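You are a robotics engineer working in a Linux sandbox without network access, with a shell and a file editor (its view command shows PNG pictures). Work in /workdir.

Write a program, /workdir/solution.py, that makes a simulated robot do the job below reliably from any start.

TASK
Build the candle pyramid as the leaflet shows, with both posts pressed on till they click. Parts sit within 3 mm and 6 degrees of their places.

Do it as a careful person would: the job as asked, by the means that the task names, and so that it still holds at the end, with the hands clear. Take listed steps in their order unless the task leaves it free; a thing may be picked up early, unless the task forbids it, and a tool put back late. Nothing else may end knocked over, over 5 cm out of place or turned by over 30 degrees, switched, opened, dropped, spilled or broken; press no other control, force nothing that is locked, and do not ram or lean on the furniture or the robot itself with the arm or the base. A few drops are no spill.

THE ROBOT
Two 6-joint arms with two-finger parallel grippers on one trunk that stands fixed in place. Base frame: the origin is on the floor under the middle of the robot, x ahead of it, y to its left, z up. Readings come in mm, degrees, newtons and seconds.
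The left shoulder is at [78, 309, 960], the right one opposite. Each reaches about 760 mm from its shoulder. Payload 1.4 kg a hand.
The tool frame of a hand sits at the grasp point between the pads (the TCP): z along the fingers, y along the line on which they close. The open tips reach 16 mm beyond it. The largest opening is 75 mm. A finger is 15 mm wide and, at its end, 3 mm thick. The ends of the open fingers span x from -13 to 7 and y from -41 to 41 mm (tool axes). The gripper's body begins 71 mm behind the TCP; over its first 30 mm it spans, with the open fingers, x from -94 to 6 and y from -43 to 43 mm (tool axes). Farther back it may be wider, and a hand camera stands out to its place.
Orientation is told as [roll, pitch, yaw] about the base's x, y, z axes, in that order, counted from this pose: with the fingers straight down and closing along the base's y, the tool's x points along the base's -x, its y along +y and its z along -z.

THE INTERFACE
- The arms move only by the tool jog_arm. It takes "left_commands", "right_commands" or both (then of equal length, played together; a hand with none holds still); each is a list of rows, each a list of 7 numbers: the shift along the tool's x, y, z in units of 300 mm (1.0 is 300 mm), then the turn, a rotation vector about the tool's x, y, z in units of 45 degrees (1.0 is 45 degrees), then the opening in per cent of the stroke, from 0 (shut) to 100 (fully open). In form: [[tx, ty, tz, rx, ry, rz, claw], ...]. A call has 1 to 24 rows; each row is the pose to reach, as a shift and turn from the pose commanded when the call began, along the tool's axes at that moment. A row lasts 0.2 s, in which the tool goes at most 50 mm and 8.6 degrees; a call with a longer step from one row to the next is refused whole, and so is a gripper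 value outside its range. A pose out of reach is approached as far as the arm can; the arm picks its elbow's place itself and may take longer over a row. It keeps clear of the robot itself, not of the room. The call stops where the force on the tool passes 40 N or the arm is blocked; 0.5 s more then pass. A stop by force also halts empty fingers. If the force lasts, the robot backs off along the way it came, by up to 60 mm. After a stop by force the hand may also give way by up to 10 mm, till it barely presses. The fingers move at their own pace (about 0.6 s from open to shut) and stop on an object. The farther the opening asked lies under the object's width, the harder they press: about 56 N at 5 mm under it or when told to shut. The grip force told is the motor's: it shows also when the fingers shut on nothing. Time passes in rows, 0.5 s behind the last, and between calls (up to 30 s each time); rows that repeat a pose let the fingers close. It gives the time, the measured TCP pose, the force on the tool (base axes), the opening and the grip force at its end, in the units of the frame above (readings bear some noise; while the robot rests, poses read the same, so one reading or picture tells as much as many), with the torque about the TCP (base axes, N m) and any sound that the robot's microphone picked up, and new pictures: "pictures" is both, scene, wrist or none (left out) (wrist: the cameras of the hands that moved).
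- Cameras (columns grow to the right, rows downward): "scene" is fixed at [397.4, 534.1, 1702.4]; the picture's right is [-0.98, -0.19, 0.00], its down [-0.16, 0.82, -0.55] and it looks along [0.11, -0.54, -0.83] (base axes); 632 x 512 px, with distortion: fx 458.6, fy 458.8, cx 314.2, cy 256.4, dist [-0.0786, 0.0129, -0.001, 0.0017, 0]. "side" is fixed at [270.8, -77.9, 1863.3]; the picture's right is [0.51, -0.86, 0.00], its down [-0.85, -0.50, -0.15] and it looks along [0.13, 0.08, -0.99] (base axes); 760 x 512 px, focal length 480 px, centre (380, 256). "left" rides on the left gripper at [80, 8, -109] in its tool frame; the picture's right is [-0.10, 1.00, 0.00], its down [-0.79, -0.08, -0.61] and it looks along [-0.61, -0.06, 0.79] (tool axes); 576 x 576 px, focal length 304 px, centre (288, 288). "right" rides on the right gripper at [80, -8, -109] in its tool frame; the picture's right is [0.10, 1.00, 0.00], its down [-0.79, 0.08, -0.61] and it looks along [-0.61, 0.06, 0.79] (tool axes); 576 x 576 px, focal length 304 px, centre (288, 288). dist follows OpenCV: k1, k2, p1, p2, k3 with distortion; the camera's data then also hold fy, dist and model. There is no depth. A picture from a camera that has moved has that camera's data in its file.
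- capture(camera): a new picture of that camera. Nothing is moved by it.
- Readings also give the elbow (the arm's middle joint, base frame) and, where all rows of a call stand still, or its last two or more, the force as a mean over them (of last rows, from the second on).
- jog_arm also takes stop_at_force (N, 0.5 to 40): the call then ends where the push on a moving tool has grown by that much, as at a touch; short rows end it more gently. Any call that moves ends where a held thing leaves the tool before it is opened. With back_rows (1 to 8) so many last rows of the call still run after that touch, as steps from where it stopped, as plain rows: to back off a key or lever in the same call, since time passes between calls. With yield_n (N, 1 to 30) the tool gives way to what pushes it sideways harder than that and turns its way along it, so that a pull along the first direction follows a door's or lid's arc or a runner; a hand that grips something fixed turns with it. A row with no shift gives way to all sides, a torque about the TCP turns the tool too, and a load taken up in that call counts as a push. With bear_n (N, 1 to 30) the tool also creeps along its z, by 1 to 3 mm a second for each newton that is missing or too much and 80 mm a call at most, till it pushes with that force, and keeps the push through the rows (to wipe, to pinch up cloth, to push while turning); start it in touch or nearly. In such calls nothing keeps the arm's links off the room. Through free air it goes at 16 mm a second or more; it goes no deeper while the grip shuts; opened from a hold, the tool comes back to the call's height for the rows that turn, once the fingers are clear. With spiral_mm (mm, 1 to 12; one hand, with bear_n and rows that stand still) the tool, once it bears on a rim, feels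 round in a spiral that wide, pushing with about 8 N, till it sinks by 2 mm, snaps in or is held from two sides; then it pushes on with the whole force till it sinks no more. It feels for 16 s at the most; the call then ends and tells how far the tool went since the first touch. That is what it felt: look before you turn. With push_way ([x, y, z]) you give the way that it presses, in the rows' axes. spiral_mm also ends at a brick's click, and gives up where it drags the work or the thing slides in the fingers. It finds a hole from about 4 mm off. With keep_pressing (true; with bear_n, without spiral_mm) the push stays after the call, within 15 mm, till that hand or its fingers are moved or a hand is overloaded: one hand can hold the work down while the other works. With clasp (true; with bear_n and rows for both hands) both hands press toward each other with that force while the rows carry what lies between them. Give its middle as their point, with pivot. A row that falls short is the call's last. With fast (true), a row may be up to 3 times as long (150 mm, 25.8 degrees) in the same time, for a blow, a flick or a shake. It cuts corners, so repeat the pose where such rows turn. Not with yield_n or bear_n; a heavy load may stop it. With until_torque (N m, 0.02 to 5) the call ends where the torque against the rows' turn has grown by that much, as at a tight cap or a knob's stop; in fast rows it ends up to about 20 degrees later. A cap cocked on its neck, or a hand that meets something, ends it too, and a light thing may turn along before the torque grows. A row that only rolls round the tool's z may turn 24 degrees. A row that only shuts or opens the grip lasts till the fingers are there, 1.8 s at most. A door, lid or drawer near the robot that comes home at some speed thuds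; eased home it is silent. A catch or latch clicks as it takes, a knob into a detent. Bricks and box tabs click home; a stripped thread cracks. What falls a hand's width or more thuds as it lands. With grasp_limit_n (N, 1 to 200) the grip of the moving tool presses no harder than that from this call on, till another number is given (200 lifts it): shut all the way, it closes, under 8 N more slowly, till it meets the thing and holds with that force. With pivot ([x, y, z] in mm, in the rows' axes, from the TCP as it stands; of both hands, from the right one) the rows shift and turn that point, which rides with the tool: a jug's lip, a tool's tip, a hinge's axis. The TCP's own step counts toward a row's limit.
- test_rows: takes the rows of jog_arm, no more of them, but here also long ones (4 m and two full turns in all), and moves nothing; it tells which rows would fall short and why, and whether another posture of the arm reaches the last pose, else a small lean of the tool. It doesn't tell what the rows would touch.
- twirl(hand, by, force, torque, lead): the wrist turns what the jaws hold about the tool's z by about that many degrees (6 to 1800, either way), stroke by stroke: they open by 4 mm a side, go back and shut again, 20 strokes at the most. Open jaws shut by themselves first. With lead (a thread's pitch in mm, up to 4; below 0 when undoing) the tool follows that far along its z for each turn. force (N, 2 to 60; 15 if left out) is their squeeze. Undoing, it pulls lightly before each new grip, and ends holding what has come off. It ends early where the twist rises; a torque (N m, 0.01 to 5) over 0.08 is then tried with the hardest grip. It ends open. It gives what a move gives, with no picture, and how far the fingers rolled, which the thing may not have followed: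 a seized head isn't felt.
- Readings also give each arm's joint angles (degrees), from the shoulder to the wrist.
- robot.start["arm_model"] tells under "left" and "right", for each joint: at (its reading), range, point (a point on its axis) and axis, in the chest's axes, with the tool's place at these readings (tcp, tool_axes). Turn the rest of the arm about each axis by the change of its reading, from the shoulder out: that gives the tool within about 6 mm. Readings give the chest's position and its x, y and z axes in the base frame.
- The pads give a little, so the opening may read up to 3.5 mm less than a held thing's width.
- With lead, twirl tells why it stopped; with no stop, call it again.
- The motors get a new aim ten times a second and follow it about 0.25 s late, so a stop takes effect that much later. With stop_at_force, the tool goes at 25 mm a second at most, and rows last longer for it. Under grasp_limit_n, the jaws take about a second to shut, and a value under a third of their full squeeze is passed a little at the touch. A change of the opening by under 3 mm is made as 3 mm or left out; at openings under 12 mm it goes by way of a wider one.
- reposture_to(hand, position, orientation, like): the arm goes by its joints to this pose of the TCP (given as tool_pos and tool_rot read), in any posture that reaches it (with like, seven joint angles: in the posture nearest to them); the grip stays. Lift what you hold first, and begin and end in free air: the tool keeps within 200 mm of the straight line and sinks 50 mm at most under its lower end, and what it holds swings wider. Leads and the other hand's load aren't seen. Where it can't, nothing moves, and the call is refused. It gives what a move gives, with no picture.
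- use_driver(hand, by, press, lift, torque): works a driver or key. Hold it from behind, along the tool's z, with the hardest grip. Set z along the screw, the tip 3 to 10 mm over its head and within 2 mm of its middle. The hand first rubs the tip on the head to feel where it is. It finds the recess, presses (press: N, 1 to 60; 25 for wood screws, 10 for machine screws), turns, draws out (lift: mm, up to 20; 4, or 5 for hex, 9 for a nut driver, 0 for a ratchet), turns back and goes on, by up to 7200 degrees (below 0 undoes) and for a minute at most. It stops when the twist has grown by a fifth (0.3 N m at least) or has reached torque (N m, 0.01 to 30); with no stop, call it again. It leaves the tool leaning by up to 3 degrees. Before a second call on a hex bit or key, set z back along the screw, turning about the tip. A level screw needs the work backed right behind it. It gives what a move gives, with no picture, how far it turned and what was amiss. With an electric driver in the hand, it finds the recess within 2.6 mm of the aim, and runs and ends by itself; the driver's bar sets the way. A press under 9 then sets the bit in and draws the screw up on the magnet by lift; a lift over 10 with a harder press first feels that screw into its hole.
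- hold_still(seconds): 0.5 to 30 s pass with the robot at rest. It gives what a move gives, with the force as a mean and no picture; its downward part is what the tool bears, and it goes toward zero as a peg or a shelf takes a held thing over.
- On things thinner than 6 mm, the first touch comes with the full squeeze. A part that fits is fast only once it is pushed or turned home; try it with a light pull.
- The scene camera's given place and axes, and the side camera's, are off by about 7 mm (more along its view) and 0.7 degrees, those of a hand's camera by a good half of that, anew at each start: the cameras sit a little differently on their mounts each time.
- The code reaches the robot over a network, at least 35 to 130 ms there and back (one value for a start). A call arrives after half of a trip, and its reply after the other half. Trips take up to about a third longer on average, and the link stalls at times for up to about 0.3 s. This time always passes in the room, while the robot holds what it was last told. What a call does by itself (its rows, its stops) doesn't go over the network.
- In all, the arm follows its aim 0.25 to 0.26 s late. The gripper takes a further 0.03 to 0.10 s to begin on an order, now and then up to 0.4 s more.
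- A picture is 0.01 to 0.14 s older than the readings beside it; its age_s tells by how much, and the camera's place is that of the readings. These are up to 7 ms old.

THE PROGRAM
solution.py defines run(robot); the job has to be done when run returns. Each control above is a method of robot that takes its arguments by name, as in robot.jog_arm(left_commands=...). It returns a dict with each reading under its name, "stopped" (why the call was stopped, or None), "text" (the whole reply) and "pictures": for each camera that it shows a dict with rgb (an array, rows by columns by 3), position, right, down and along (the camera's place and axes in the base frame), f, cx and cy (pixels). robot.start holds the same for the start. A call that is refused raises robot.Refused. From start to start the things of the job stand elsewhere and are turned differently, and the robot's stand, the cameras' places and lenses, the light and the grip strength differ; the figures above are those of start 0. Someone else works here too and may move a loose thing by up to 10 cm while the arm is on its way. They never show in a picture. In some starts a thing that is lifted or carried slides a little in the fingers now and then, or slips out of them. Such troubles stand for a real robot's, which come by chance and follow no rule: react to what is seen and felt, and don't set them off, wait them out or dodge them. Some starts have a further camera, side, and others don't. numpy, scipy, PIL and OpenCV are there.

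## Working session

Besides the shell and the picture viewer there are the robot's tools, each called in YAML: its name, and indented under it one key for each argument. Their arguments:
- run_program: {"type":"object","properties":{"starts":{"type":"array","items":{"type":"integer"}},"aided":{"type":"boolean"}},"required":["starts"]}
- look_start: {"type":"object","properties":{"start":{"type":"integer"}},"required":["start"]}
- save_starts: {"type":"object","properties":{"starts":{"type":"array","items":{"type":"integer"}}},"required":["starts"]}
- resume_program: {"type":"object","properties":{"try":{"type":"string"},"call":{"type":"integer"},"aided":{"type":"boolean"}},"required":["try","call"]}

Start 0 reads:
clock: 0.0
left_tool_pos: [277.4, 441.3, 996.6]
left_tool_rot: [0.5, 0.5, 0.3]
left_force: [-0.5, 0.2, -0.1]
left_ft_torque: [0.0, 0.01, 0.01]
left_width: 75.0
left_grasp_force: 0.0
left_joint angles: [-28.1, 5.7, 0.0, 94.9, 79.6, 90.7, -27.8]
left_elbow: [101.2, 322.0, 1223.0]
right_tool_pos: [246.0, -481.5, 965.4]
right_tool_rot: [-0.3, 0.5, -0.5]
right_force: [-0.1, 0.2, -0.2]
right_ft_torque: [-0.03, 0.0, -0.03]
right_width: 75.0
right_grasp_force: 0.1
right_joint angles: [-38.0, 4.9, 0.0, 102.9, 72.4, 90.5, -37.6]
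right_elbow: [93.0, -325.9, 1223.1]
chest position: [0.2, -0.1, 960.0]
chest axes: [[1.0, 0.0, 0.0], [0.0, 1.0, 0.0], [0.0, 0.0, 1.0]]
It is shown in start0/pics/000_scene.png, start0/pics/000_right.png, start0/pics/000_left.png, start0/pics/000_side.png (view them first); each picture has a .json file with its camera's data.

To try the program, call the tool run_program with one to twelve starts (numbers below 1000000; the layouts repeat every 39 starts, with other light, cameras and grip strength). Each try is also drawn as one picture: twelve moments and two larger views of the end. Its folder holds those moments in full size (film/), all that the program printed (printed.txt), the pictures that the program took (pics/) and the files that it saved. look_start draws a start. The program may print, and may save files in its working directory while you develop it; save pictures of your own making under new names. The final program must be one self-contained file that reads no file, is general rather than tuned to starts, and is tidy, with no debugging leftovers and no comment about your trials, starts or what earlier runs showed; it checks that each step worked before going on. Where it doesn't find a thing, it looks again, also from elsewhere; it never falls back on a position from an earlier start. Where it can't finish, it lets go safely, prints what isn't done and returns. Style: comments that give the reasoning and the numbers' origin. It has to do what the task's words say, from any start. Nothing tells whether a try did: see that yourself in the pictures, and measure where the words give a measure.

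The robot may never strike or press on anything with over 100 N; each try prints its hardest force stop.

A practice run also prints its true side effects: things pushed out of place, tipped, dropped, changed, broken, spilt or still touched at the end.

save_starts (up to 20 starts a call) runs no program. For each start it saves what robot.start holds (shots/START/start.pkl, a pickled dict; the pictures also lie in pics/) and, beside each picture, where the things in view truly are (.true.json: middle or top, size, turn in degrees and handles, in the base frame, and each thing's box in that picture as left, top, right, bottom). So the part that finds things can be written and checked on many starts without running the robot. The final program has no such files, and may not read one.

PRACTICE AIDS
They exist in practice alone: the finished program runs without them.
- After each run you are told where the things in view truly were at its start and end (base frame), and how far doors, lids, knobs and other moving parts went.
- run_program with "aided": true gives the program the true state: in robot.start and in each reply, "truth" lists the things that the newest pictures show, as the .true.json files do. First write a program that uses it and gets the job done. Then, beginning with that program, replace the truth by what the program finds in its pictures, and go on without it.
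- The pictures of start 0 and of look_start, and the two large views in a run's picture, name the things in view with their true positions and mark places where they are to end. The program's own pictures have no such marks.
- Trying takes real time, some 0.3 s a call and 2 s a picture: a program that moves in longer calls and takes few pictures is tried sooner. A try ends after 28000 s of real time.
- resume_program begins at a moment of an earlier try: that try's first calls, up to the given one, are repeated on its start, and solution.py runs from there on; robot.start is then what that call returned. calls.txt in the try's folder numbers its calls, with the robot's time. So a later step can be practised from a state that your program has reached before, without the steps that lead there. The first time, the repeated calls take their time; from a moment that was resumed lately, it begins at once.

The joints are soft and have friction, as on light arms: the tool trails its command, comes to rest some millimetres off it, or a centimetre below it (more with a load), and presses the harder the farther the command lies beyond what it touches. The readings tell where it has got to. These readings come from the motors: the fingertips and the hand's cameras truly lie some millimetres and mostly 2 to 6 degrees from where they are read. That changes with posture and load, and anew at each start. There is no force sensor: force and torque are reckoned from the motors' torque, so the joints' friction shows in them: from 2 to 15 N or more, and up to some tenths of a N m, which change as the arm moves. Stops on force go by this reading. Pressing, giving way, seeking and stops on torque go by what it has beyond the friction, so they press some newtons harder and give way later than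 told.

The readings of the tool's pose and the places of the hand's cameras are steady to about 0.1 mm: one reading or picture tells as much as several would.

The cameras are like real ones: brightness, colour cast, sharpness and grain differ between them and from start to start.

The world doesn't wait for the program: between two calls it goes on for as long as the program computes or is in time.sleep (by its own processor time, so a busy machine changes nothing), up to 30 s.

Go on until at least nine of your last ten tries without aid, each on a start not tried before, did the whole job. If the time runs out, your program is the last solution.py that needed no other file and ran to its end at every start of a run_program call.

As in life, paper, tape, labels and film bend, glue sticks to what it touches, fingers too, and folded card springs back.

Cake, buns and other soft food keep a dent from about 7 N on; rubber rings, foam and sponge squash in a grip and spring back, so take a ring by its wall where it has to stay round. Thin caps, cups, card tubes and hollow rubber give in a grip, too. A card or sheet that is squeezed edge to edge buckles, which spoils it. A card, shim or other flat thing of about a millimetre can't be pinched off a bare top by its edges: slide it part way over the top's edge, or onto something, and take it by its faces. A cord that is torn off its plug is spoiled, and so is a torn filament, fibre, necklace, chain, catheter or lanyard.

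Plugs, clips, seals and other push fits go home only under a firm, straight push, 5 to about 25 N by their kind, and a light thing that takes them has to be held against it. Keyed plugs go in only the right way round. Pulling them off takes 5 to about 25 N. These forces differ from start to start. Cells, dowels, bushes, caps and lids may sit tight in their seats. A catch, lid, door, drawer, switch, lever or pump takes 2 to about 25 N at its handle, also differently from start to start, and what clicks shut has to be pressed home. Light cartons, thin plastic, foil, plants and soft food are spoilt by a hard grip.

```bash
cd /workdir; ls -laR . | head -60; for f in start0/pics/*.json; do echo $f; cat $f; echo; done; nproc; free -g; python3 -c "import cv2, numpy, scipy; print(cv2.__version__, numpy.__version__, scipy.__version__)"
```

```text
.:
total 16
drwxr-xr-x  4 agent agent 4096 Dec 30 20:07 .
drwxr-xr-x 22 root  root  4096 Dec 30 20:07 ..
drwxr-xr-x  2 agent agent 4096 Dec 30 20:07 pics
drwxr-xr-x  3 agent agent 4096 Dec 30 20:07 start0

./pics:
total 8
drwxr-xr-x 2 agent agent 4096 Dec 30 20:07 .
drwxr-xr-x 4 agent agent 4096 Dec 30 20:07 ..

./start0:
total 12
drwxr-xr-x 3 agent agent 4096 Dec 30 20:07 .
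drwxr-xr-x 4 agent agent 4096 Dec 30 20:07 ..
drwxr-xr-x 2 agent agent 4096 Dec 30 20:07 pics

./start0/pics:
total 1972
drwxr-xr-x 2 agent agent   4096 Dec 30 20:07 .
drwxr-xr-x 3 agent agent   4096 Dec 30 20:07 ..
-rw-r--r-- 1 agent agent    195 Jan  1  1970 000_left.json
-rw-r--r-- 1 agent agent 402356 Jan  1  1970 000_left.png
-rw-r--r-- 1 agent agent    196 Jan  1  1970 000_right.json
-rw-r--r-- 1 agent agent 446550 Jan  1  1970 000_right.png
-rw-r--r-- 1 agent agent    272 Jan  1  1970 000_scene.json
-rw-r--r-- 1 agent agent 489179 Jan  1  1970 000_scene.png
-rw-r--r-- 1 agent agent    196 Jan  1  1970 000_side.json
-rw-r--r-- 1 agent agent 645167 Jan  1  1970 000_side.png
start0/pics/000_left.json
{"position": [197.9, 447.6, 1107.2], "right": [0.0929, 0.9957, 0.0078], "down": [0.7929, -0.0788, 0.6044], "along": [0.6023, -0.05, -0.7967], "f": 303.6, "cx": 288.0, "cy": 288.0, "age_s": 0.021}
start0/pics/000_right.json
{"position": [167.3, -487.8, 1075.2], "right": [-0.088, 0.9961, -0.0046], "down": [0.793, 0.0729, 0.6048], "along": [0.6028, 0.0495, -0.7964], "f": 303.6, "cx": 288.0, "cy": 288.0, "age_s": 0.031}
start0/pics/000_scene.json
{"position": [397.4, 534.1, 1702.4], "right": [-0.981, -0.194, 0.0], "down": [-0.1616, 0.8173, -0.553], "along": [0.1073, -0.5425, -0.8332], "f": 458.6, "cx": 314.2, "cy": 256.4, "fy": 458.8, "dist": [-0.0786, 0.0129, -0.001, 0.0017, 0], "model": "radial", "age_s": 0.074}
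start0/pics/000_side.json
{"position": [270.8, -77.9, 1863.3], "right": [0.5062, -0.8624, 0.0], "down": [-0.8522, -0.5002, -0.1532], "along": [0.1322, 0.0776, -0.9882], "f": 479.5, "cx": 380.0, "cy": 256.0, "age_s": 0.085}
2
               total        used        free      shared  buff/cache   available
Mem:               3           0           3           0           0           3
Swap:              0           0           0
4.12.0 2.3.5 1.16.1
```

View /workdir/start0/pics/000_scene.png

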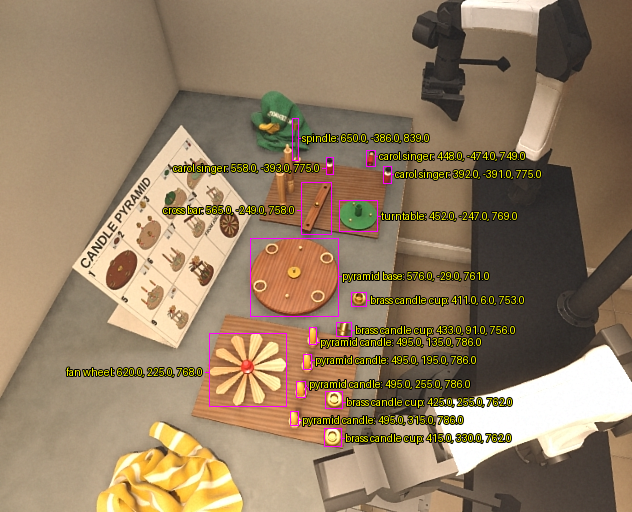

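View /workdir/start0/pics/000_right.png

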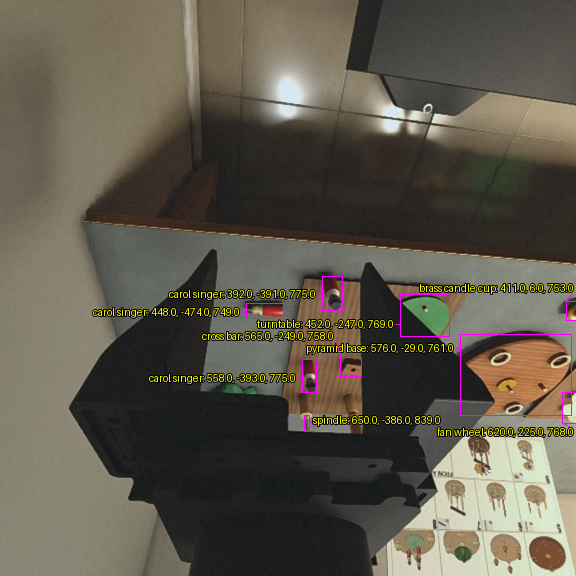

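View /workdir/start0/pics/000_left.png

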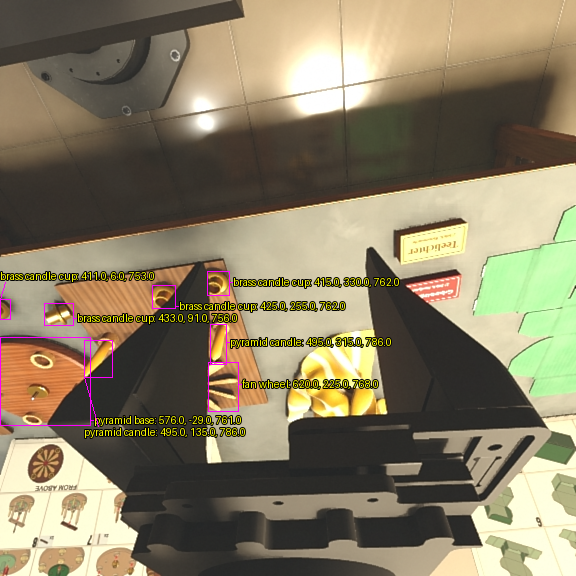

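View /workdir/start0/pics/000_side.png

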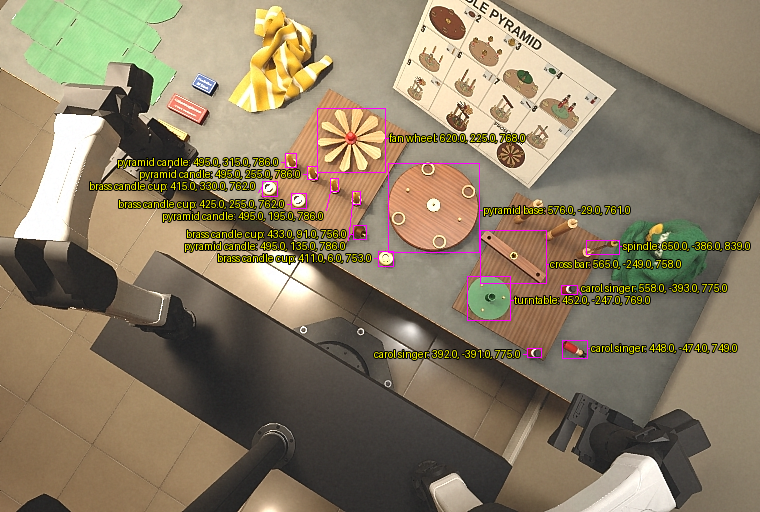

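save_starts:
  starts: [0,1,2,3,4,5,6,7,8,9,10,11,12,13,14,15,16,17,18,19]

```text
shots/0: start.pkl, pics/000_scene.true.json, pics/000_right.true.json, pics/000_left.true.json, pics/000_side.true.json
shots/1: start.pkl, pics/000_scene.true.json, pics/000_right.true.json, pics/000_left.true.json, pics/000_side.true.json
shots/2: start.pkl, pics/000_scene.true.json, pics/000_right.true.json, pics/000_left.true.json, pics/000_side.true.json
shots/3: start.pkl, pics/000_scene.true.json, pics/000_right.true.json, pics/000_left.true.json, pics/000_side.true.json
shots/4: start.pkl, pics/000_scene.true.json, pics/000_right.true.json, pics/000_left.true.json, pics/000_side.true.json
shots/5: start.pkl, pics/000_scene.true.json, pics/000_right.true.json, pics/000_left.true.json, pics/000_side.true.json
shots/6: start.pkl, pics/000_scene.true.json, pics/000_right.true.json, pics/000_left.true.json, pics/000_side.true.json
shots/7: start.pkl, pics/000_scene.true.json, pics/000_right.true.json, pics/000_left.true.json, pics/000_side.true.json
shots/8: start.pkl, pics/000_scene.true.json, pics/000_right.true.json, pics/000_left.true.json, pics/000_side.true.json
shots/9: start.pkl, pics/000_scene.true.json, pics/000_right.true.json, pics/000_left.true.json, pics/000_side.true.json
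shots/10: start.pkl, pics/000_scene.true.json, pics/000_right.true.json, pics/000_left.true.json, pics/000_side.true.json
shots/11: start.pkl, pics/000_scene.true.json, pics/000_right.true.json, pics/000_left.true.json, pics/000_side.true.json
shots/12: start.pkl, pics/000_scene.true.json, pics/000_right.true.json, pics/000_left.true.json, pics/000_side.true.json
shots/13: start.pkl, pics/000_scene.true.json, pics/000_right.true.json, pics/000_left.true.json, pics/000_side.true.json
shots/14: start.pkl, pics/000_scene.true.json, pics/000_right.true.json, pics/000_left.true.json, pics/000_side.true.json
shots/15: start.pkl, pics/000_scene.true.json, pics/000_right.true.json, pics/000_left.true.json, pics/000_side.true.json
shots/16: start.pkl, pics/000_scene.true.json, pics/000_right.true.json, pics/000_left.true.json, pics/000_side.true.json
shots/17: start.pkl, pics/000_scene.true.json, pics/000_right.true.json, pics/000_left.true.json, pics/000_side.true.json
shots/18: start.pkl, pics/000_scene.true.json, pics/000_right.true.json, pics/000_left.true.json, pics/000_side.true.json
shots/19: start.pkl, pics/000_scene.true.json, pics/000_right.true.json, pics/000_left.true.json, pics/000_side.true.json
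```

```bash
cd /workdir; ls -R shots | head -40; cat shots/0/pics/*scene*.true.json
```

```text
shots:
0
1
10
11
12
13
14
15
16
17
18
19
2
3
4
5
6
7
8
9

shots/0:
pics
start.pkl

shots/0/pics:
000_left.json
000_left.png
000_left.true.json
000_right.json
000_right.png
000_right.true.json
000_scene.json
000_scene.png
000_scene.true.json
000_side.json
000_side.png
000_side.true.json

{"time_s": 0.0, "things": [{"name": "pyramid base", "centre": [576.0, -29.0, 761.0], "size": [216.0, 216.0, 42.0], "yaw": -90.0, "tilt": 0, "foot_top_z": [740.0, 782.0], "box": [250, 238, 338, 316]}, {"name": "brass candle cup", "centre": [415.0, 330.0, 762.0], "size": [34.0, 34.0, 27.0], "yaw": 87.0, "tilt": 0, "foot_top_z": [749.0, 776.0], "box": [324, 428, 341, 446]}, {"name": "pyramid candle", "centre": [495.0, 315.0, 786.0], "size": [14.0, 14.0, 74.0], "yaw": -90.0, "tilt": 0, "foot_top_z": [749.0, 823.0], "box": [290, 411, 298, 425]}, {"name": "brass candle cup", "centre": [425.0, 255.0, 762.0], "size": [34.0, 34.0, 27.0], "yaw": -90.0, "tilt": 0, "foot_top_z": [749.0, 776.0], "box": [325, 391, 342, 408]}, {"name": "pyramid candle", "centre": [495.0, 255.0, 786.0], "size": [14.0, 14.0, 74.0], "yaw": -90.0, "tilt": 0, "foot_top_z": [749.0, 823.0], "box": [296, 381, 305, 397]}, {"name": "brass candle cup", "centre": [411.0, 6.0, 753.0], "size": [34.0, 34.0, 27.0], "yaw": 128.0, "tilt": 0, "foot_top_z": [740.0, 767.0], "box": [351, 292, 366, 306]}, {"name": "pyramid candle", "centre": [495.0, 195.0, 786.0], "size": [14.0, 14.0, 74.0], "yaw": -90.0, "tilt": 0, "foot_top_z": [749.0, 823.0], "box": [303, 354, 311, 369]}, {"name": "brass candle cup", "centre": [433.0, 91.0, 756.0], "size": [34.0, 34.0, 27.0], "yaw": 3.0, "tilt": 54, "foot_top_z": [732.0, 780.0], "box": [336, 322, 351, 336]}, {"name":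 "pyramid candle", "centre": [495.0, 135.0, 786.0], "size": [14.0, 14.0, 74.0], "yaw": -90.0, "tilt": 0, "foot_top_z": [749.0, 823.0], "box": [309, 327, 316, 344]}, {"name": "turntable", "centre": [452.0, -247.0, 769.0], "size": [100.0, 100.0, 40.0], "yaw": -90.0, "tilt": 0, "foot_top_z": [749.0, 789.0], "box": [339, 200, 377, 231]}, {"name": "carol singer", "centre": [558.0, -393.0, 775.0], "size": [19.0, 19.0, 52.0], "yaw": 170.0, "tilt": 0, "foot_top_z": [749.0, 801.0], "box": [326, 157, 333, 174]}, {"name": "carol singer", "centre": [392.0, -391.0, 775.0], "size": [19.0, 19.0, 52.0], "yaw": -7.0, "tilt": 0, "foot_top_z": [749.0, 801.0], "box": [383, 166, 391, 183]}, {"name": "carol singer", "centre": [448.0, -474.0, 749.0], "size": [19.0, 19.0, 52.0], "yaw": 0.0, "tilt": 90, "foot_top_z": [736.0, 763.0], "box": [366, 150, 375, 166]}, {"name": "cross bar", "centre": [565.0, -249.0, 758.0], "size": [172.0, 24.0, 18.0], "yaw": -98.0, "tilt": 0, "foot_top_z": [749.0, 767.0], "box": [301, 182, 331, 234]}, {"name": "spindle", "centre": [650.0, -386.0, 839.0], "size": [14.0, 14.0, 181.0], "yaw": -90.0, "tilt": 1, "foot_top_z": [749.0, 930.0], "box": [292, 118, 298, 160]}, {"name": "fan wheel", "centre": [620.0, 225.0, 768.0], "size": [166.0, 159.0, 39.0], "yaw": -90.0, "tilt": 0, "foot_top_z": [749.0, 788.0], "box": [209, 333, 286, 406]}]}
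```

save_starts:
  starts: [20,21,22,23,24,25,26,27,28,29,30,31,32,33,34,35,36,37,38,39]

```text
shots/20: start.pkl, pics/000_scene.true.json, pics/000_right.true.json, pics/000_left.true.json, pics/000_side.true.json
shots/21: start.pkl, pics/000_scene.true.json, pics/000_right.true.json, pics/000_left.true.json, pics/000_side.true.json
shots/22: start.pkl, pics/000_scene.true.json, pics/000_right.true.json, pics/000_left.true.json, pics/000_side.true.json
shots/23: start.pkl, pics/000_scene.true.json, pics/000_right.true.json, pics/000_left.true.json, pics/000_side.true.json
shots/24: start.pkl, pics/000_scene.true.json, pics/000_right.true.json, pics/000_left.true.json, pics/000_side.true.json
shots/25: start.pkl, pics/000_scene.true.json, pics/000_right.true.json, pics/000_left.true.json, pics/000_side.true.json
shots/26: start.pkl, pics/000_scene.true.json, pics/000_right.true.json, pics/000_left.true.json, pics/000_side.true.json
shots/27: start.pkl, pics/000_scene.true.json, pics/000_right.true.json, pics/000_left.true.json, pics/000_side.true.json
shots/28: start.pkl, pics/000_scene.true.json, pics/000_right.true.json, pics/000_left.true.json, pics/000_side.true.json
shots/29: start.pkl, pics/000_scene.true.json, pics/000_right.true.json, pics/000_left.true.json, pics/000_side.true.json
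shots/30: start.pkl, pics/000_scene.true.json, pics/000_right.true.json, pics/000_left.true.json, pics/000_side.true.json
shots/31: start.pkl, pics/000_scene.true.json, pics/000_right.true.json, pics/000_left.true.json, pics/000_side.true.json
shots/32: start.pkl, pics/000_scene.true.json, pics/000_right.true.json, pics/000_left.true.json, pics/000_side.true.json
shots/33: start.pkl, pics/000_scene.true.json, pics/000_right.true.json, pics/000_left.true.json, pics/000_side.true.json
shots/34: start.pkl, pics/000_scene.true.json, pics/000_right.true.json, pics/000_left.true.json, pics/000_side.true.json
shots/35: start.pkl, pics/000_scene.true.json, pics/000_right.true.json, pics/000_left.true.json, pics/000_side.true.json
shots/36: start.pkl, pics/000_scene.true.json, pics/000_right.true.json, pics/000_left.true.json, pics/000_side.true.json
shots/37: start.pkl, pics/000_scene.true.json, pics/000_right.true.json, pics/000_left.true.json, pics/000_side.true.json
shots/38: start.pkl, pics/000_scene.true.json, pics/000_right.true.json, pics/000_left.true.json, pics/000_side.true.json
shots/39: start.pkl, pics/000_scene.true.json, pics/000_right.true.json, pics/000_left.true.json, pics/000_side.true.json
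```

```bash
cd /workdir; mkdir -p v; python3 -c "
import pickle, numpy as np
s=pickle.load(open('shots/0/start.pkl','rb'))
for k,v in s.items():
    if k=='pictures':
        for c,p in v.items(): print(c,{a:(b.shape if a=='rgb' else b) for a,b in p.items()})
    else: print(k,repr(v))
import cv2
im=cv2.imread('shots/0/pics/000_side.png')
cv2.imwrite('v/a.png',cv2.resize(im[0:200,380:630],None,fx=5,fy=5,interpolation=cv2.INTER_CUBIC))
im=cv2.imread('shots/0/pics/000_scene.png')
cv2.imwrite('v/b.png',cv2.resize(im[100:460,60:420],None,fx=3.5,fy=3.5,interpolation=cv2.INTER_CUBIC))
"
```

```text
stopped None
text 'clock: 0.0\nleft_tool_pos: [277.4, 441.3, 996.6]\nleft_tool_rot: [0.5, 0.5, 0.3]\nleft_force: [-0.5, 0.2, -0.1]\nleft_ft_torque: [0.0, 0.01, 0.01]\nleft_width: 75.0\nleft_grasp_force: 0.0\nleft_joint angles: [-28.1, 5.7, 0.0, 94.9, 79.6, 90.7, -27.8]\nleft_elbow: [101.2, 322.0, 1223.0]\nright_tool_pos: [246.0, -481.5, 965.4]\nright_tool_rot: [-0.3, 0.5, -0.5]\nright_force: [-0.1, 0.2, -0.2]\nright_ft_torque: [-0.03, 0.0, -0.03]\nright_width: 75.0\nright_grasp_force: 0.1\nright_joint angles: [-38.0, 4.9, 0.0, 102.9, 72.4, 90.5, -37.6]\nright_elbow: [93.0, -325.9, 1223.1]\nchest position: [0.2, -0.1, 960.0]\nchest axes: [[1.0, 0.0, 0.0], [0.0, 1.0, 0.0], [0.0, 0.0, 1.0]]'
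clock 0.0
left_tool_pos [277.4, 441.3, 996.6]
left_tool_rot [0.5, 0.5, 0.3]
left_force [-0.5, 0.2, -0.1]
left_ft_torque [0.0, 0.01, 0.01]
left_width 75.0
left_grasp_force 0.0
left_joint angles [-28.1, 5.7, 0.0, 94.9, 79.6, 90.7, -27.8]
left_elbow [101.2, 322.0, 1223.0]
right_tool_pos [246.0, -481.5, 965.4]
right_tool_rot [-0.3, 0.5, -0.5]
right_force [-0.1, 0.2, -0.2]
right_ft_torque [-0.03, 0.0, -0.03]
right_width 75.0
right_grasp_force 0.1
right_joint angles [-38.0, 4.9, 0.0, 102.9, 72.4, 90.5, -37.6]
right_elbow [93.0, -325.9, 1223.1]
chest position [0.2, -0.1, 960.0]
chest axes [[1.0, 0.0, 0.0], [0.0, 1.0, 0.0], [0.0, 0.0, 1.0]]
scene {'position': array([ 397.4,  534.1, 1702.4]), 'right': array([-0.981, -0.194,  0.   ]), 'down': array([-0.1616,  0.8173, -0.553 ]), 'along': array([ 0.1073, -0.5425, -0.8332]), 'f': 458.6, 'cx': 314.2, 'cy': 256.4, 'fy': 458.8, 'dist': array([-0.0786,  0.0129, -0.001 ,  0.0017,  0.    ]), 'model': 'radial', 'age_s': 0.074, 'rgb': (512, 632, 3)}
right {'position': array([ 167.3, -487.8, 1075.2]), 'right': array([-0.088 ,  0.9961, -0.0046]), 'down': array([0.793 , 0.0729, 0.6048]), 'along': array([ 0.6028,  0.0495, -0.7964]), 'f': 303.6, 'cx': 288.0, 'cy': 288.0, 'age_s': 0.031, 'rgb': (576, 576, 3)}
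left {'position': array([ 197.9,  447.6, 1107.2]), 'right': array([0.0929, 0.9957, 0.0078]), 'down': array([ 0.7929, -0.0788,  0.6044]), 'along': array([ 0.6023, -0.05  , -0.7967]), 'f': 303.6, 'cx': 288.0, 'cy': 288.0, 'age_s': 0.021, 'rgb': (576, 576, 3)}
side {'position': array([ 270.8,  -77.9, 1863.3]), 'right': array([ 0.5062, -0.8624,  0.    ]), 'down': array([-0.8522, -0.5002, -0.1532]), 'along': array([ 0.1322,  0.0776, -0.9882]), 'f': 479.5, 'cx': 380.0, 'cy': 256.0, 'age_s': 0.085, 'rgb': (512, 760, 3)}
arm_model {'left': {'at': [-28.09, 5.71, 0.0, 94.91, 79.56, 90.69, -27.75], 'range': [[-148.0, 173.0], [-88.0, 118.0], [0.0, 0.0], [2.0, 175.0], [-88.0, 88.0], [2.0, 178.0], [-118.0, 118.0]], 'point': [[60.0, 300.0, -40.9], [77.7, 309.4, 0.0], [77.7, 309.4, 0.0], [100.8, 321.8, 262.7], [323.0, 440.4, 276.5], [357.7, 458.9, 202.4], [322.5, 440.6, 167.2]], 'axis': [[0.0, 0.0, -1.0], [-0.4709, 0.8822, 0.0], [0.0, 0.0, 0.0], [-0.4709, 0.8822, 0.0], [-0.4709, 0.8822, 0.0], [0.8822, 0.4709, -0.0033], [0.0086, -0.0091, 0.9999]], 'slides': [False, False, False, False, False, False, False], 'tcp': [277.4, 441.5, 36.6], 'tool_axes': [[-0.9999, -0.0059, 0.0085], [-0.0059, 0.9999, 0.0091], [-0.0086, 0.0091, -0.9999]]}, 'right': {'at': [-38.05, 4.86, 0.0, 102.92, 72.42, 90.53, -37.57], 'range': [[-148.0, 173.0], [-88.0, 118.0], [0.0, 0.0], [2.0, 175.0], [-88.0, 88.0], [2.0, 178.0], [-118.0, 118.0]], 'point': [[60.0, -300.0, -40.9], [75.8, -312.3, 0.0], [75.8, -312.3, 0.0], [93.4, -326.1, 263.1], [291.5, -481.2, 245.4], [322.4, -505.4, 171.2], [291.0, -481.2, 136.1]], 'axis': [[0.0, 0.0, 1.0], [0.6163, 0.7875, 0.0], [0.0, 0.0, 0.0], [0.6163, 0.7875, 0.0], [0.6163, 0.7875, 0.0], [-0.7875, 0.6163, 0.0035], [-0.0084, -0.0051, -1.0]], 'slides': [False, False, False, False, False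, False, False], 'tcp': [245.9, -481.5, 5.5], 'tool_axes': [[-0.9999, 0.0083, 0.0084], [0.0082, 1.0, -0.0052], [-0.0084, -0.0051, -1.0]]}}
```

View /workdir/v/a.png

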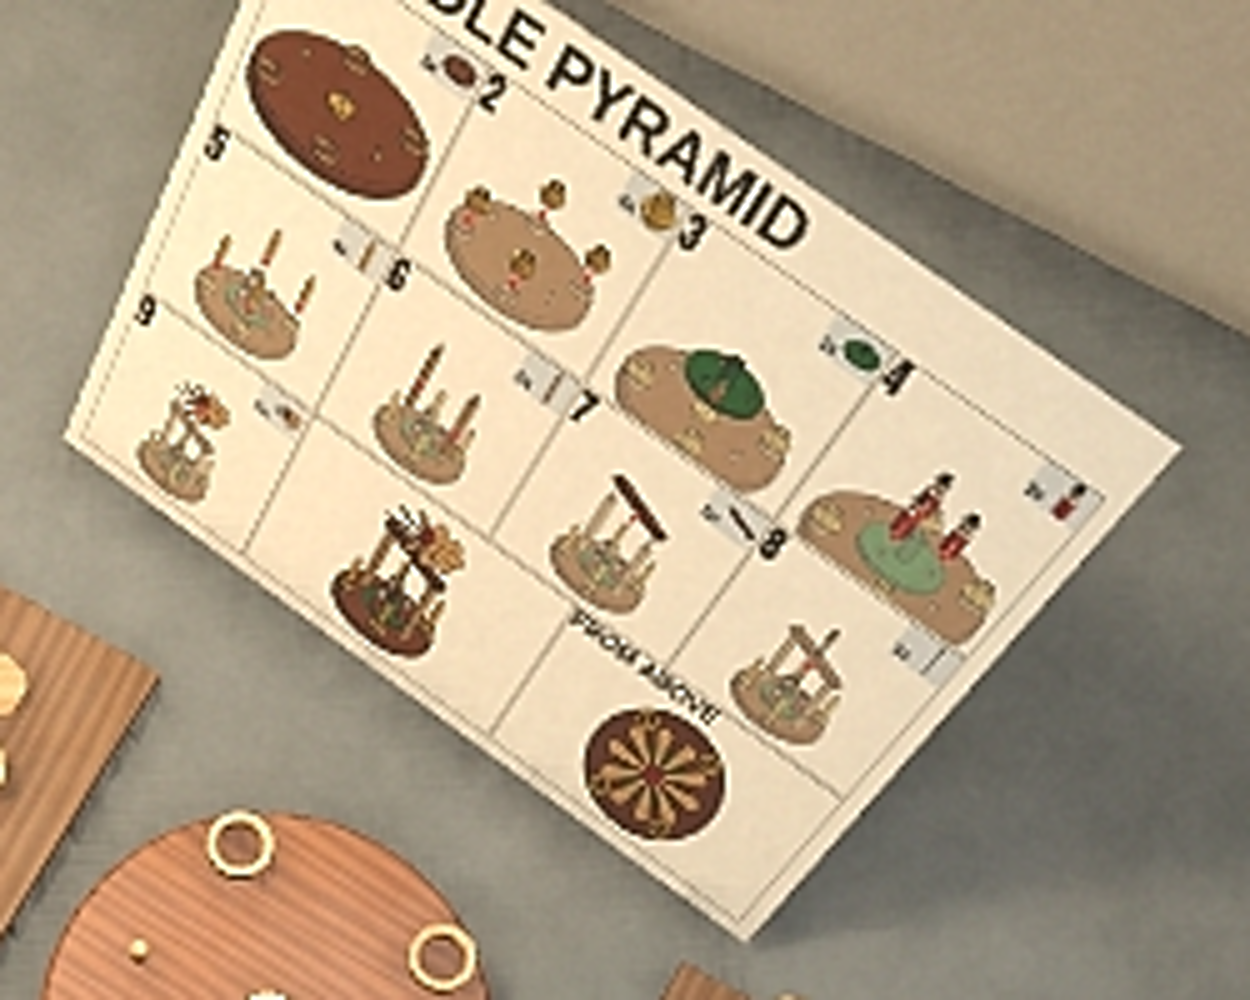

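View /workdir/v/b.png

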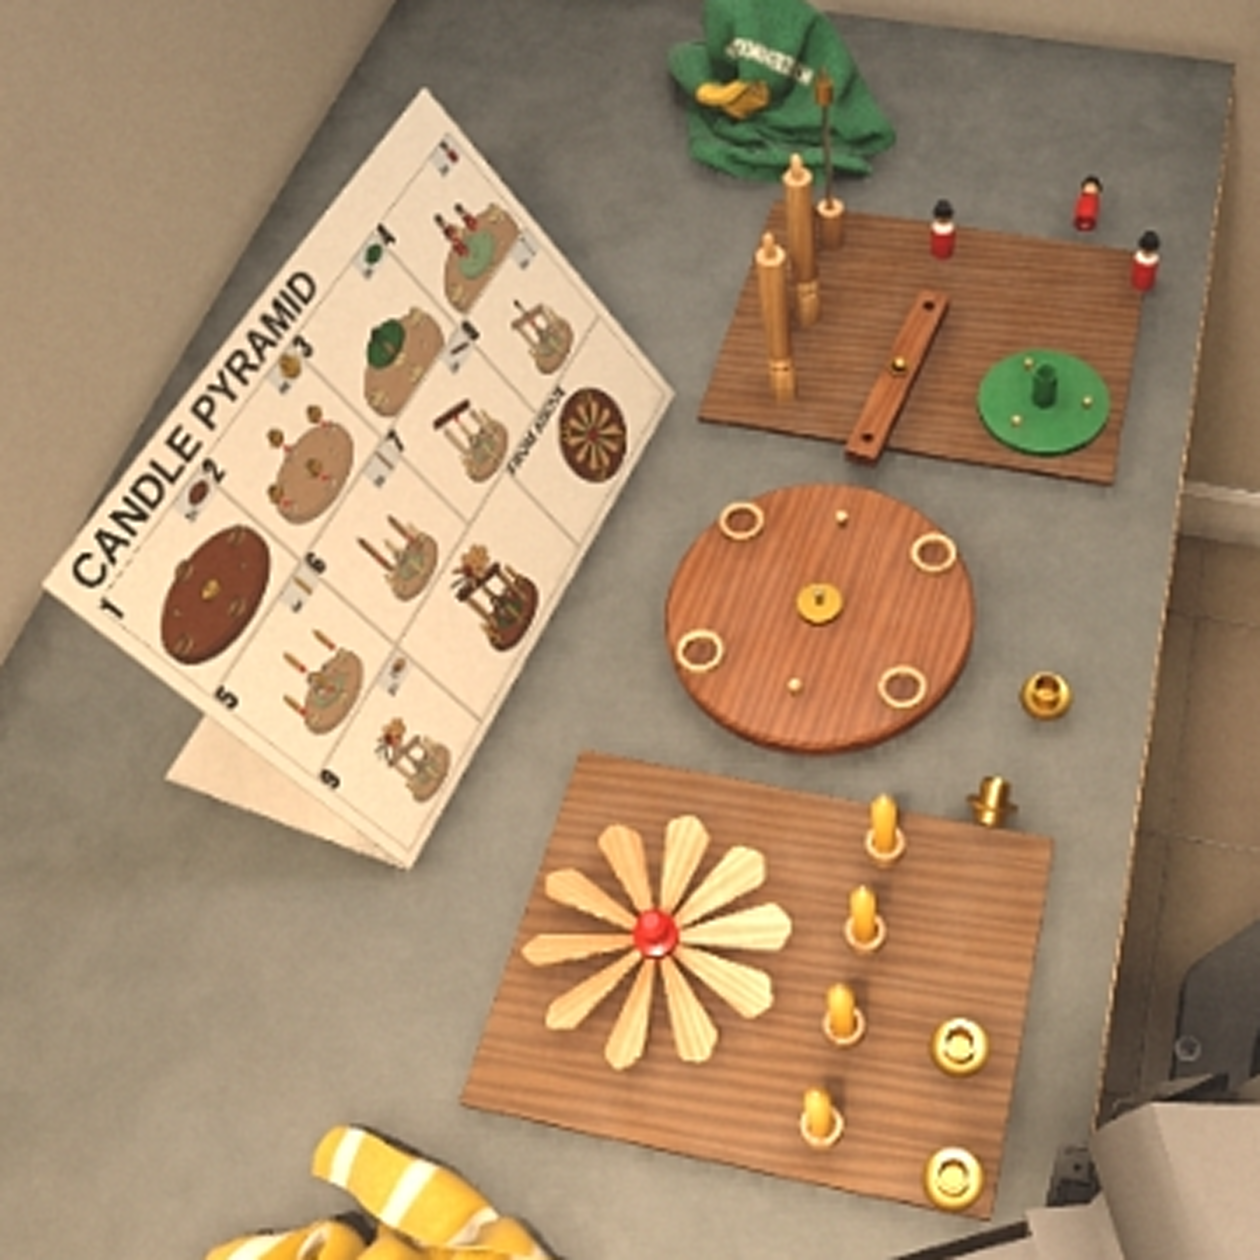

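```bash
cd /workdir; python3 -c "
import cv2, numpy as np
for k in range(4):
    ims=[]
    for s in range(k*10,k*10+10):
        im=cv2.imread(f'shots/{s}/pics/000_scene.png')
        cv2.putText(im,str(s),(5,25),0,1,(0,255,0),2)
        ims.append(cv2.resize(im,(632,512)))
    ims+= [np.zeros_like(ims[0])]*2
    cv2.imwrite(f'v/m{k}.png',np.vstack([np.hstack(ims[i*3:i*3+3]) for i in range(4)]))
"
python3 - <<'E'
import json,glob,pickle
for s in range(40):
    T={}
    for f in glob.glob(f'/workdir/shots/{s}/pics/*.true.json'):
        for t in json.load(open(f))['things']:
            T[(t['name'],tuple(t['centre']))]=t
    st=pickle.load(open(f'/workdir/shots/{s}/start.pkl','rb'))
    print(s,list(st['pictures']), st['chest position'], len(T))
    if s<4:
      for k in sorted(T): print('   ',k[0],k[1],T[k]['size'],T[k]['yaw'],T[k]['tilt'],T[k]['foot_top_z'])
E
```

```text
0 ['scene', 'right', 'left', 'side'] [0.2, -0.1, 960.0] 16
    brass candle cup (411.0, 6.0, 753.0) [34.0, 34.0, 27.0] 128.0 0 [740.0, 767.0]
    brass candle cup (415.0, 330.0, 762.0) [34.0, 34.0, 27.0] 87.0 0 [749.0, 776.0]
    brass candle cup (425.0, 255.0, 762.0) [34.0, 34.0, 27.0] -90.0 0 [749.0, 776.0]
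    brass candle cup (433.0, 91.0, 756.0) [34.0, 34.0, 27.0] 3.0 54 [732.0, 780.0]
    carol singer (392.0, -391.0, 775.0) [19.0, 19.0, 52.0] -7.0 0 [749.0, 801.0]
    carol singer (448.0, -474.0, 749.0) [19.0, 19.0, 52.0] 0.0 90 [736.0, 763.0]
    carol singer (558.0, -393.0, 775.0) [19.0, 19.0, 52.0] 170.0 0 [749.0, 801.0]
    cross bar (565.0, -249.0, 758.0) [172.0, 24.0, 18.0] -98.0 0 [749.0, 767.0]
    fan wheel (620.0, 225.0, 768.0) [166.0, 159.0, 39.0] -90.0 0 [749.0, 788.0]
    pyramid base (576.0, -29.0, 761.0) [216.0, 216.0, 42.0] -90.0 0 [740.0, 782.0]
    pyramid candle (495.0, 135.0, 786.0) [14.0, 14.0, 74.0] -90.0 0 [749.0, 823.0]
    pyramid candle (495.0, 195.0, 786.0) [14.0, 14.0, 74.0] -90.0 0 [749.0, 823.0]
    pyramid candle (495.0, 255.0, 786.0) [14.0, 14.0, 74.0] -90.0 0 [749.0, 823.0]
    pyramid candle (495.0, 315.0, 786.0) [14.0, 14.0, 74.0] -90.0 0 [749.0, 823.0]
    spindle (650.0, -386.0, 839.0) [14.0, 14.0, 181.0] -90.0 1 [749.0, 930.0]
    turntable (452.0, -247.0, 769.0) [100.0, 100.0, 40.0] -90.0 0 [749.0, 789.0]
1 ['scene', 'right', 'left', 'side'] [-0.0, -0.0, 960.1] 16
    brass candle cup (227.0, 427.0, 756.0) [34.0, 34.0, 27.0] 161.0 45 [733.0, 780.0]
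    brass candle cup (257.0, 301.0, 762.0) [34.0, 34.0, 27.0] -144.0 0 [749.0, 776.0]
    brass candle cup (275.0, 235.0, 762.0) [34.0, 34.0, 27.0] -90.0 0 [749.0, 776.0]
    brass candle cup (297.0, 437.0, 762.0) [34.0, 34.0, 27.0] 73.0 0 [749.0, 776.0]
    carol singer (409.0, -357.0, 749.0) [19.0, 19.0, 52.0] -1.0 90 [736.0, 763.0]
    carol singer (416.0, -272.0, 775.0) [19.0, 19.0, 52.0] 116.0 0 [749.0, 801.0]
    carol singer (462.0, -321.0, 775.0) [19.0, 19.0, 52.0] 121.0 0 [749.0, 801.0]
    cross bar (544.0, -162.0, 758.0) [172.0, 24.0, 18.0] 91.0 0 [749.0, 767.0]
    fan wheel (470.0, 325.0, 768.0) [166.0, 159.0, 39.0] -90.0 0 [749.0, 788.0]
    pyramid base (341.0, 52.0, 761.0) [216.0, 216.0, 42.0] 179.0 0 [740.0, 782.0]
    pyramid candle (345.0, 235.0, 786.0) [14.0, 14.0, 74.0] -90.0 0 [749.0, 823.0]
    pyramid candle (345.0, 295.0, 786.0) [14.0, 14.0, 74.0] -90.0 0 [749.0, 823.0]
    pyramid candle (345.0, 355.0, 786.0) [14.0, 14.0, 74.0] -90.0 0 [749.0, 823.0]
    pyramid candle (345.0, 415.0, 786.0) [14.0, 14.0, 74.0] -90.0 0 [749.0, 823.0]
    spindle (500.0, -286.0, 839.0) [14.0, 14.0, 181.0] -90.0 1 [749.0, 930.0]
    turntable (248.0, -215.0, 769.0) [100.0, 100.0, 40.0] -6.0 0 [749.0, 789.0]
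2 ['scene', 'right', 'left', 'side'] [-0.1, -0.1, 960.0] 16
    brass candle cup (225.0, 305.0, 756.0) [34.0, 34.0, 27.0] -116.0 23 [734.0, 778.0]
    brass candle cup (227.0, 198.0, 756.0) [34.0, 34.0, 27.0] 103.0 54 [732.0, 780.0]
    brass candle cup (298.0, 354.0, 762.0) [34.0, 34.0, 27.0] -19.0 0 [749.0, 776.0]
    brass candle cup (305.0, 231.0, 762.0) [34.0, 34.0, 27.0] -90.0 0 [749.0, 776.0]
    carol singer (245.0, -250.0, 775.0) [19.0, 19.0, 52.0] -135.0 0 [749.0, 801.0]
    carol singer (452.0, -243.0, 775.0) [19.0, 19.0, 52.0] 130.0 0 [749.0, 801.0]
    carol singer (456.0, -336.0, 766.0) [19.0, 19.0, 52.0] 99.0 0 [740.0, 792.0]
    cross bar (405.0, -205.0, 758.0) [172.0, 24.0, 18.0] -90.0 0 [749.0, 767.0]
    fan wheel (470.0, 325.0, 768.0) [166.0, 159.0, 39.0] -90.0 0 [749.0, 788.0]
    pyramid base (391.0, 81.0, 761.0) [216.0, 216.0, 42.0] -90.0 0 [740.0, 782.0]
    pyramid candle (345.0, 235.0, 786.0) [14.0, 14.0, 74.0] -90.0 0 [749.0, 823.0]
    pyramid candle (345.0, 295.0, 786.0) [14.0, 14.0, 74.0] -90.0 0 [749.0, 823.0]
    pyramid candle (345.0, 355.0, 786.0) [14.0, 14.0, 74.0] -90.0 0 [749.0, 823.0]
    pyramid candle (345.0, 415.0, 786.0) [14.0, 14.0, 74.0] -90.0 0 [749.0, 823.0]
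    spindle (500.0, -286.0, 839.0) [14.0, 14.0, 181.0] -90.0 1 [749.0, 930.0]
    turntable (302.0, -147.0, 769.0) [100.0, 100.0, 40.0] -90.0 0 [749.0, 789.0]
3 ['scene', 'right', 'left', 'side'] [-0.0, -0.0, 960.2] 16
    brass candle cup (225.0, 328.0, 756.0) [34.0, 34.0, 27.0] -129.0 54 [729.0, 783.0]
    brass candle cup (256.0, 160.0, 762.0) [34.0, 34.0, 27.0] 150.0 0 [749.0, 776.0]
    brass candle cup (268.0, 408.0, 753.0) [34.0, 34.0, 27.0] -165.0 0 [740.0, 767.0]
    brass candle cup (275.0, 245.0, 762.0) [34.0, 34.0, 27.0] -90.0 0 [749.0, 776.0]
    carol singer (335.0, -328.0, 775.0) [19.0, 19.0, 52.0] -153.0 0 [749.0, 801.0]
    carol singer (446.0, -346.0, 775.0) [19.0, 19.0, 52.0] 134.0 0 [749.0, 801.0]
    carol singer (537.0, -406.0, 759.0) [19.0, 19.0, 52.0] 10.0 66 [737.0, 781.0]
    cross bar (405.0, -255.0, 758.0) [172.0, 24.0, 18.0] -90.0 0 [749.0, 767.0]
    fan wheel (470.0, 275.0, 768.0) [166.0, 159.0, 39.0] -90.0 0 [749.0, 788.0]
    pyramid base (437.0, 15.0, 761.0) [216.0, 216.0, 42.0] -96.0 0 [740.0, 782.0]
    pyramid candle (345.0, 185.0, 786.0) [14.0, 14.0, 74.0] -90.0 0 [749.0, 823.0]
    pyramid candle (345.0, 245.0, 786.0) [14.0, 14.0, 74.0] -90.0 0 [749.0, 823.0]
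    pyramid candle (345.0, 305.0, 786.0) [14.0, 14.0, 74.0] -90.0 0 [749.0, 823.0]
    pyramid candle (345.0, 365.0, 786.0) [14.0, 14.0, 74.0] -90.0 0 [749.0, 823.0]
    spindle (500.0, -336.0, 839.0) [14.0, 14.0, 181.0] -90.0 1 [749.0, 930.0]
    turntable (278.0, -233.0, 769.0) [100.0, 100.0, 40.0] 153.0 0 [749.0, 789.0]
4 ['scene', 'right', 'left', 'side'] [0.0, 0.0, 959.7] 16
5 ['scene', 'right', 'left', 'side'] [0.1, 0.1, 960.0] 16
6 ['scene', 'right', 'left', 'side'] [0.0, -0.1, 960.0] 16
7 ['scene', 'right', 'left', 'side'] [0.1, -0.0, 959.8] 16
8 ['scene', 'right', 'left', 'side'] [-0.1, -0.0, 960.1] 16
9 ['scene', 'right', 'left', 'side'] [0.0, 0.1, 960.1] 16
10 ['scene', 'right', 'left', 'side'] [0.1, -0.1, 960.1] 16
11 ['scene', 'right', 'left', 'side'] [-0.0, 0.1, 960.0] 16
12 ['scene', 'right', 'left', 'side'] [0.0, 0.0, 960.0] 16
13 ['scene', 'right', 'left', 'side'] [-0.0, 0.3, 960.1] 16
14 ['scene', 'right', 'left', 'side'] [0.1, -0.0, 960.0] 16
15 ['scene', 'right', 'left', 'side'] [-0.2, 0.1, 960.0] 16
16 ['scene', 'right', 'left', 'side'] [-0.0, -0.2, 959.9] 16
17 ['scene', 'right', 'left', 'side'] [0.2, -0.1, 959.9] 16
18 ['scene', 'right', 'left', 'side'] [0.1, -0.0, 960.0] 16
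19 ['scene', 'right', 'left', 'side'] [-0.1, 0.1, 960.0] 16
20 ['scene', 'right', 'left', 'side'] [0.0, 0.2, 960.0] 16
21 ['scene', 'right', 'left', 'side'] [0.0, 0.1, 959.9] 16
22 ['scene', 'right', 'left', 'side'] [-0.0, -0.1, 959.9] 16
23 ['scene', 'right', 'left', 'side'] [0.0, -0.1, 960.0] 16
24 ['scene', 'right', 'left', 'side'] [0.0, -0.0, 960.0] 16
25 ['scene', 'right', 'left', 'side'] [-0.1, -0.1, 960.0] 16
26 ['scene', 'right', 'left', 'side'] [-0.1, -0.1, 959.9] 16
27 ['scene', 'right', 'left', 'side'] [-0.0, 0.0, 960.0] 16
28 ['scene', 'right', 'left', 'side'] [0.2, -0.2, 959.9] 16
29 ['scene', 'right', 'left', 'side'] [0.1, 0.0, 960.0] 16
30 ['scene', 'right', 'left', 'side'] [0.0, 0.1, 960.1] 16
31 ['scene', 'right', 'left', 'side'] [0.0, -0.1, 960.0] 16
32 ['scene', 'right', 'left', 'side'] [-0.2, 0.1, 959.9] 16
33 ['scene', 'right', 'left', 'side'] [0.2, -0.1, 959.8] 16
34 ['scene', 'right', 'left', 'side'] [-0.1, 0.0, 959.9] 16
35 ['scene', 'right', 'left', 'side'] [0.0, -0.2, 960.0] 16
36 ['scene', 'right', 'left', 'side'] [-0.2, -0.2, 959.8] 16
37 ['scene', 'right', 'left', 'side'] [-0.1, 0.0, 960.1] 16
38 ['scene', 'right', 'left', 'side'] [0.1, -0.0, 960.1] 16
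39 ['scene', 'right', 'left', 'side'] [0.1, 0.1, 960.2] 16
```

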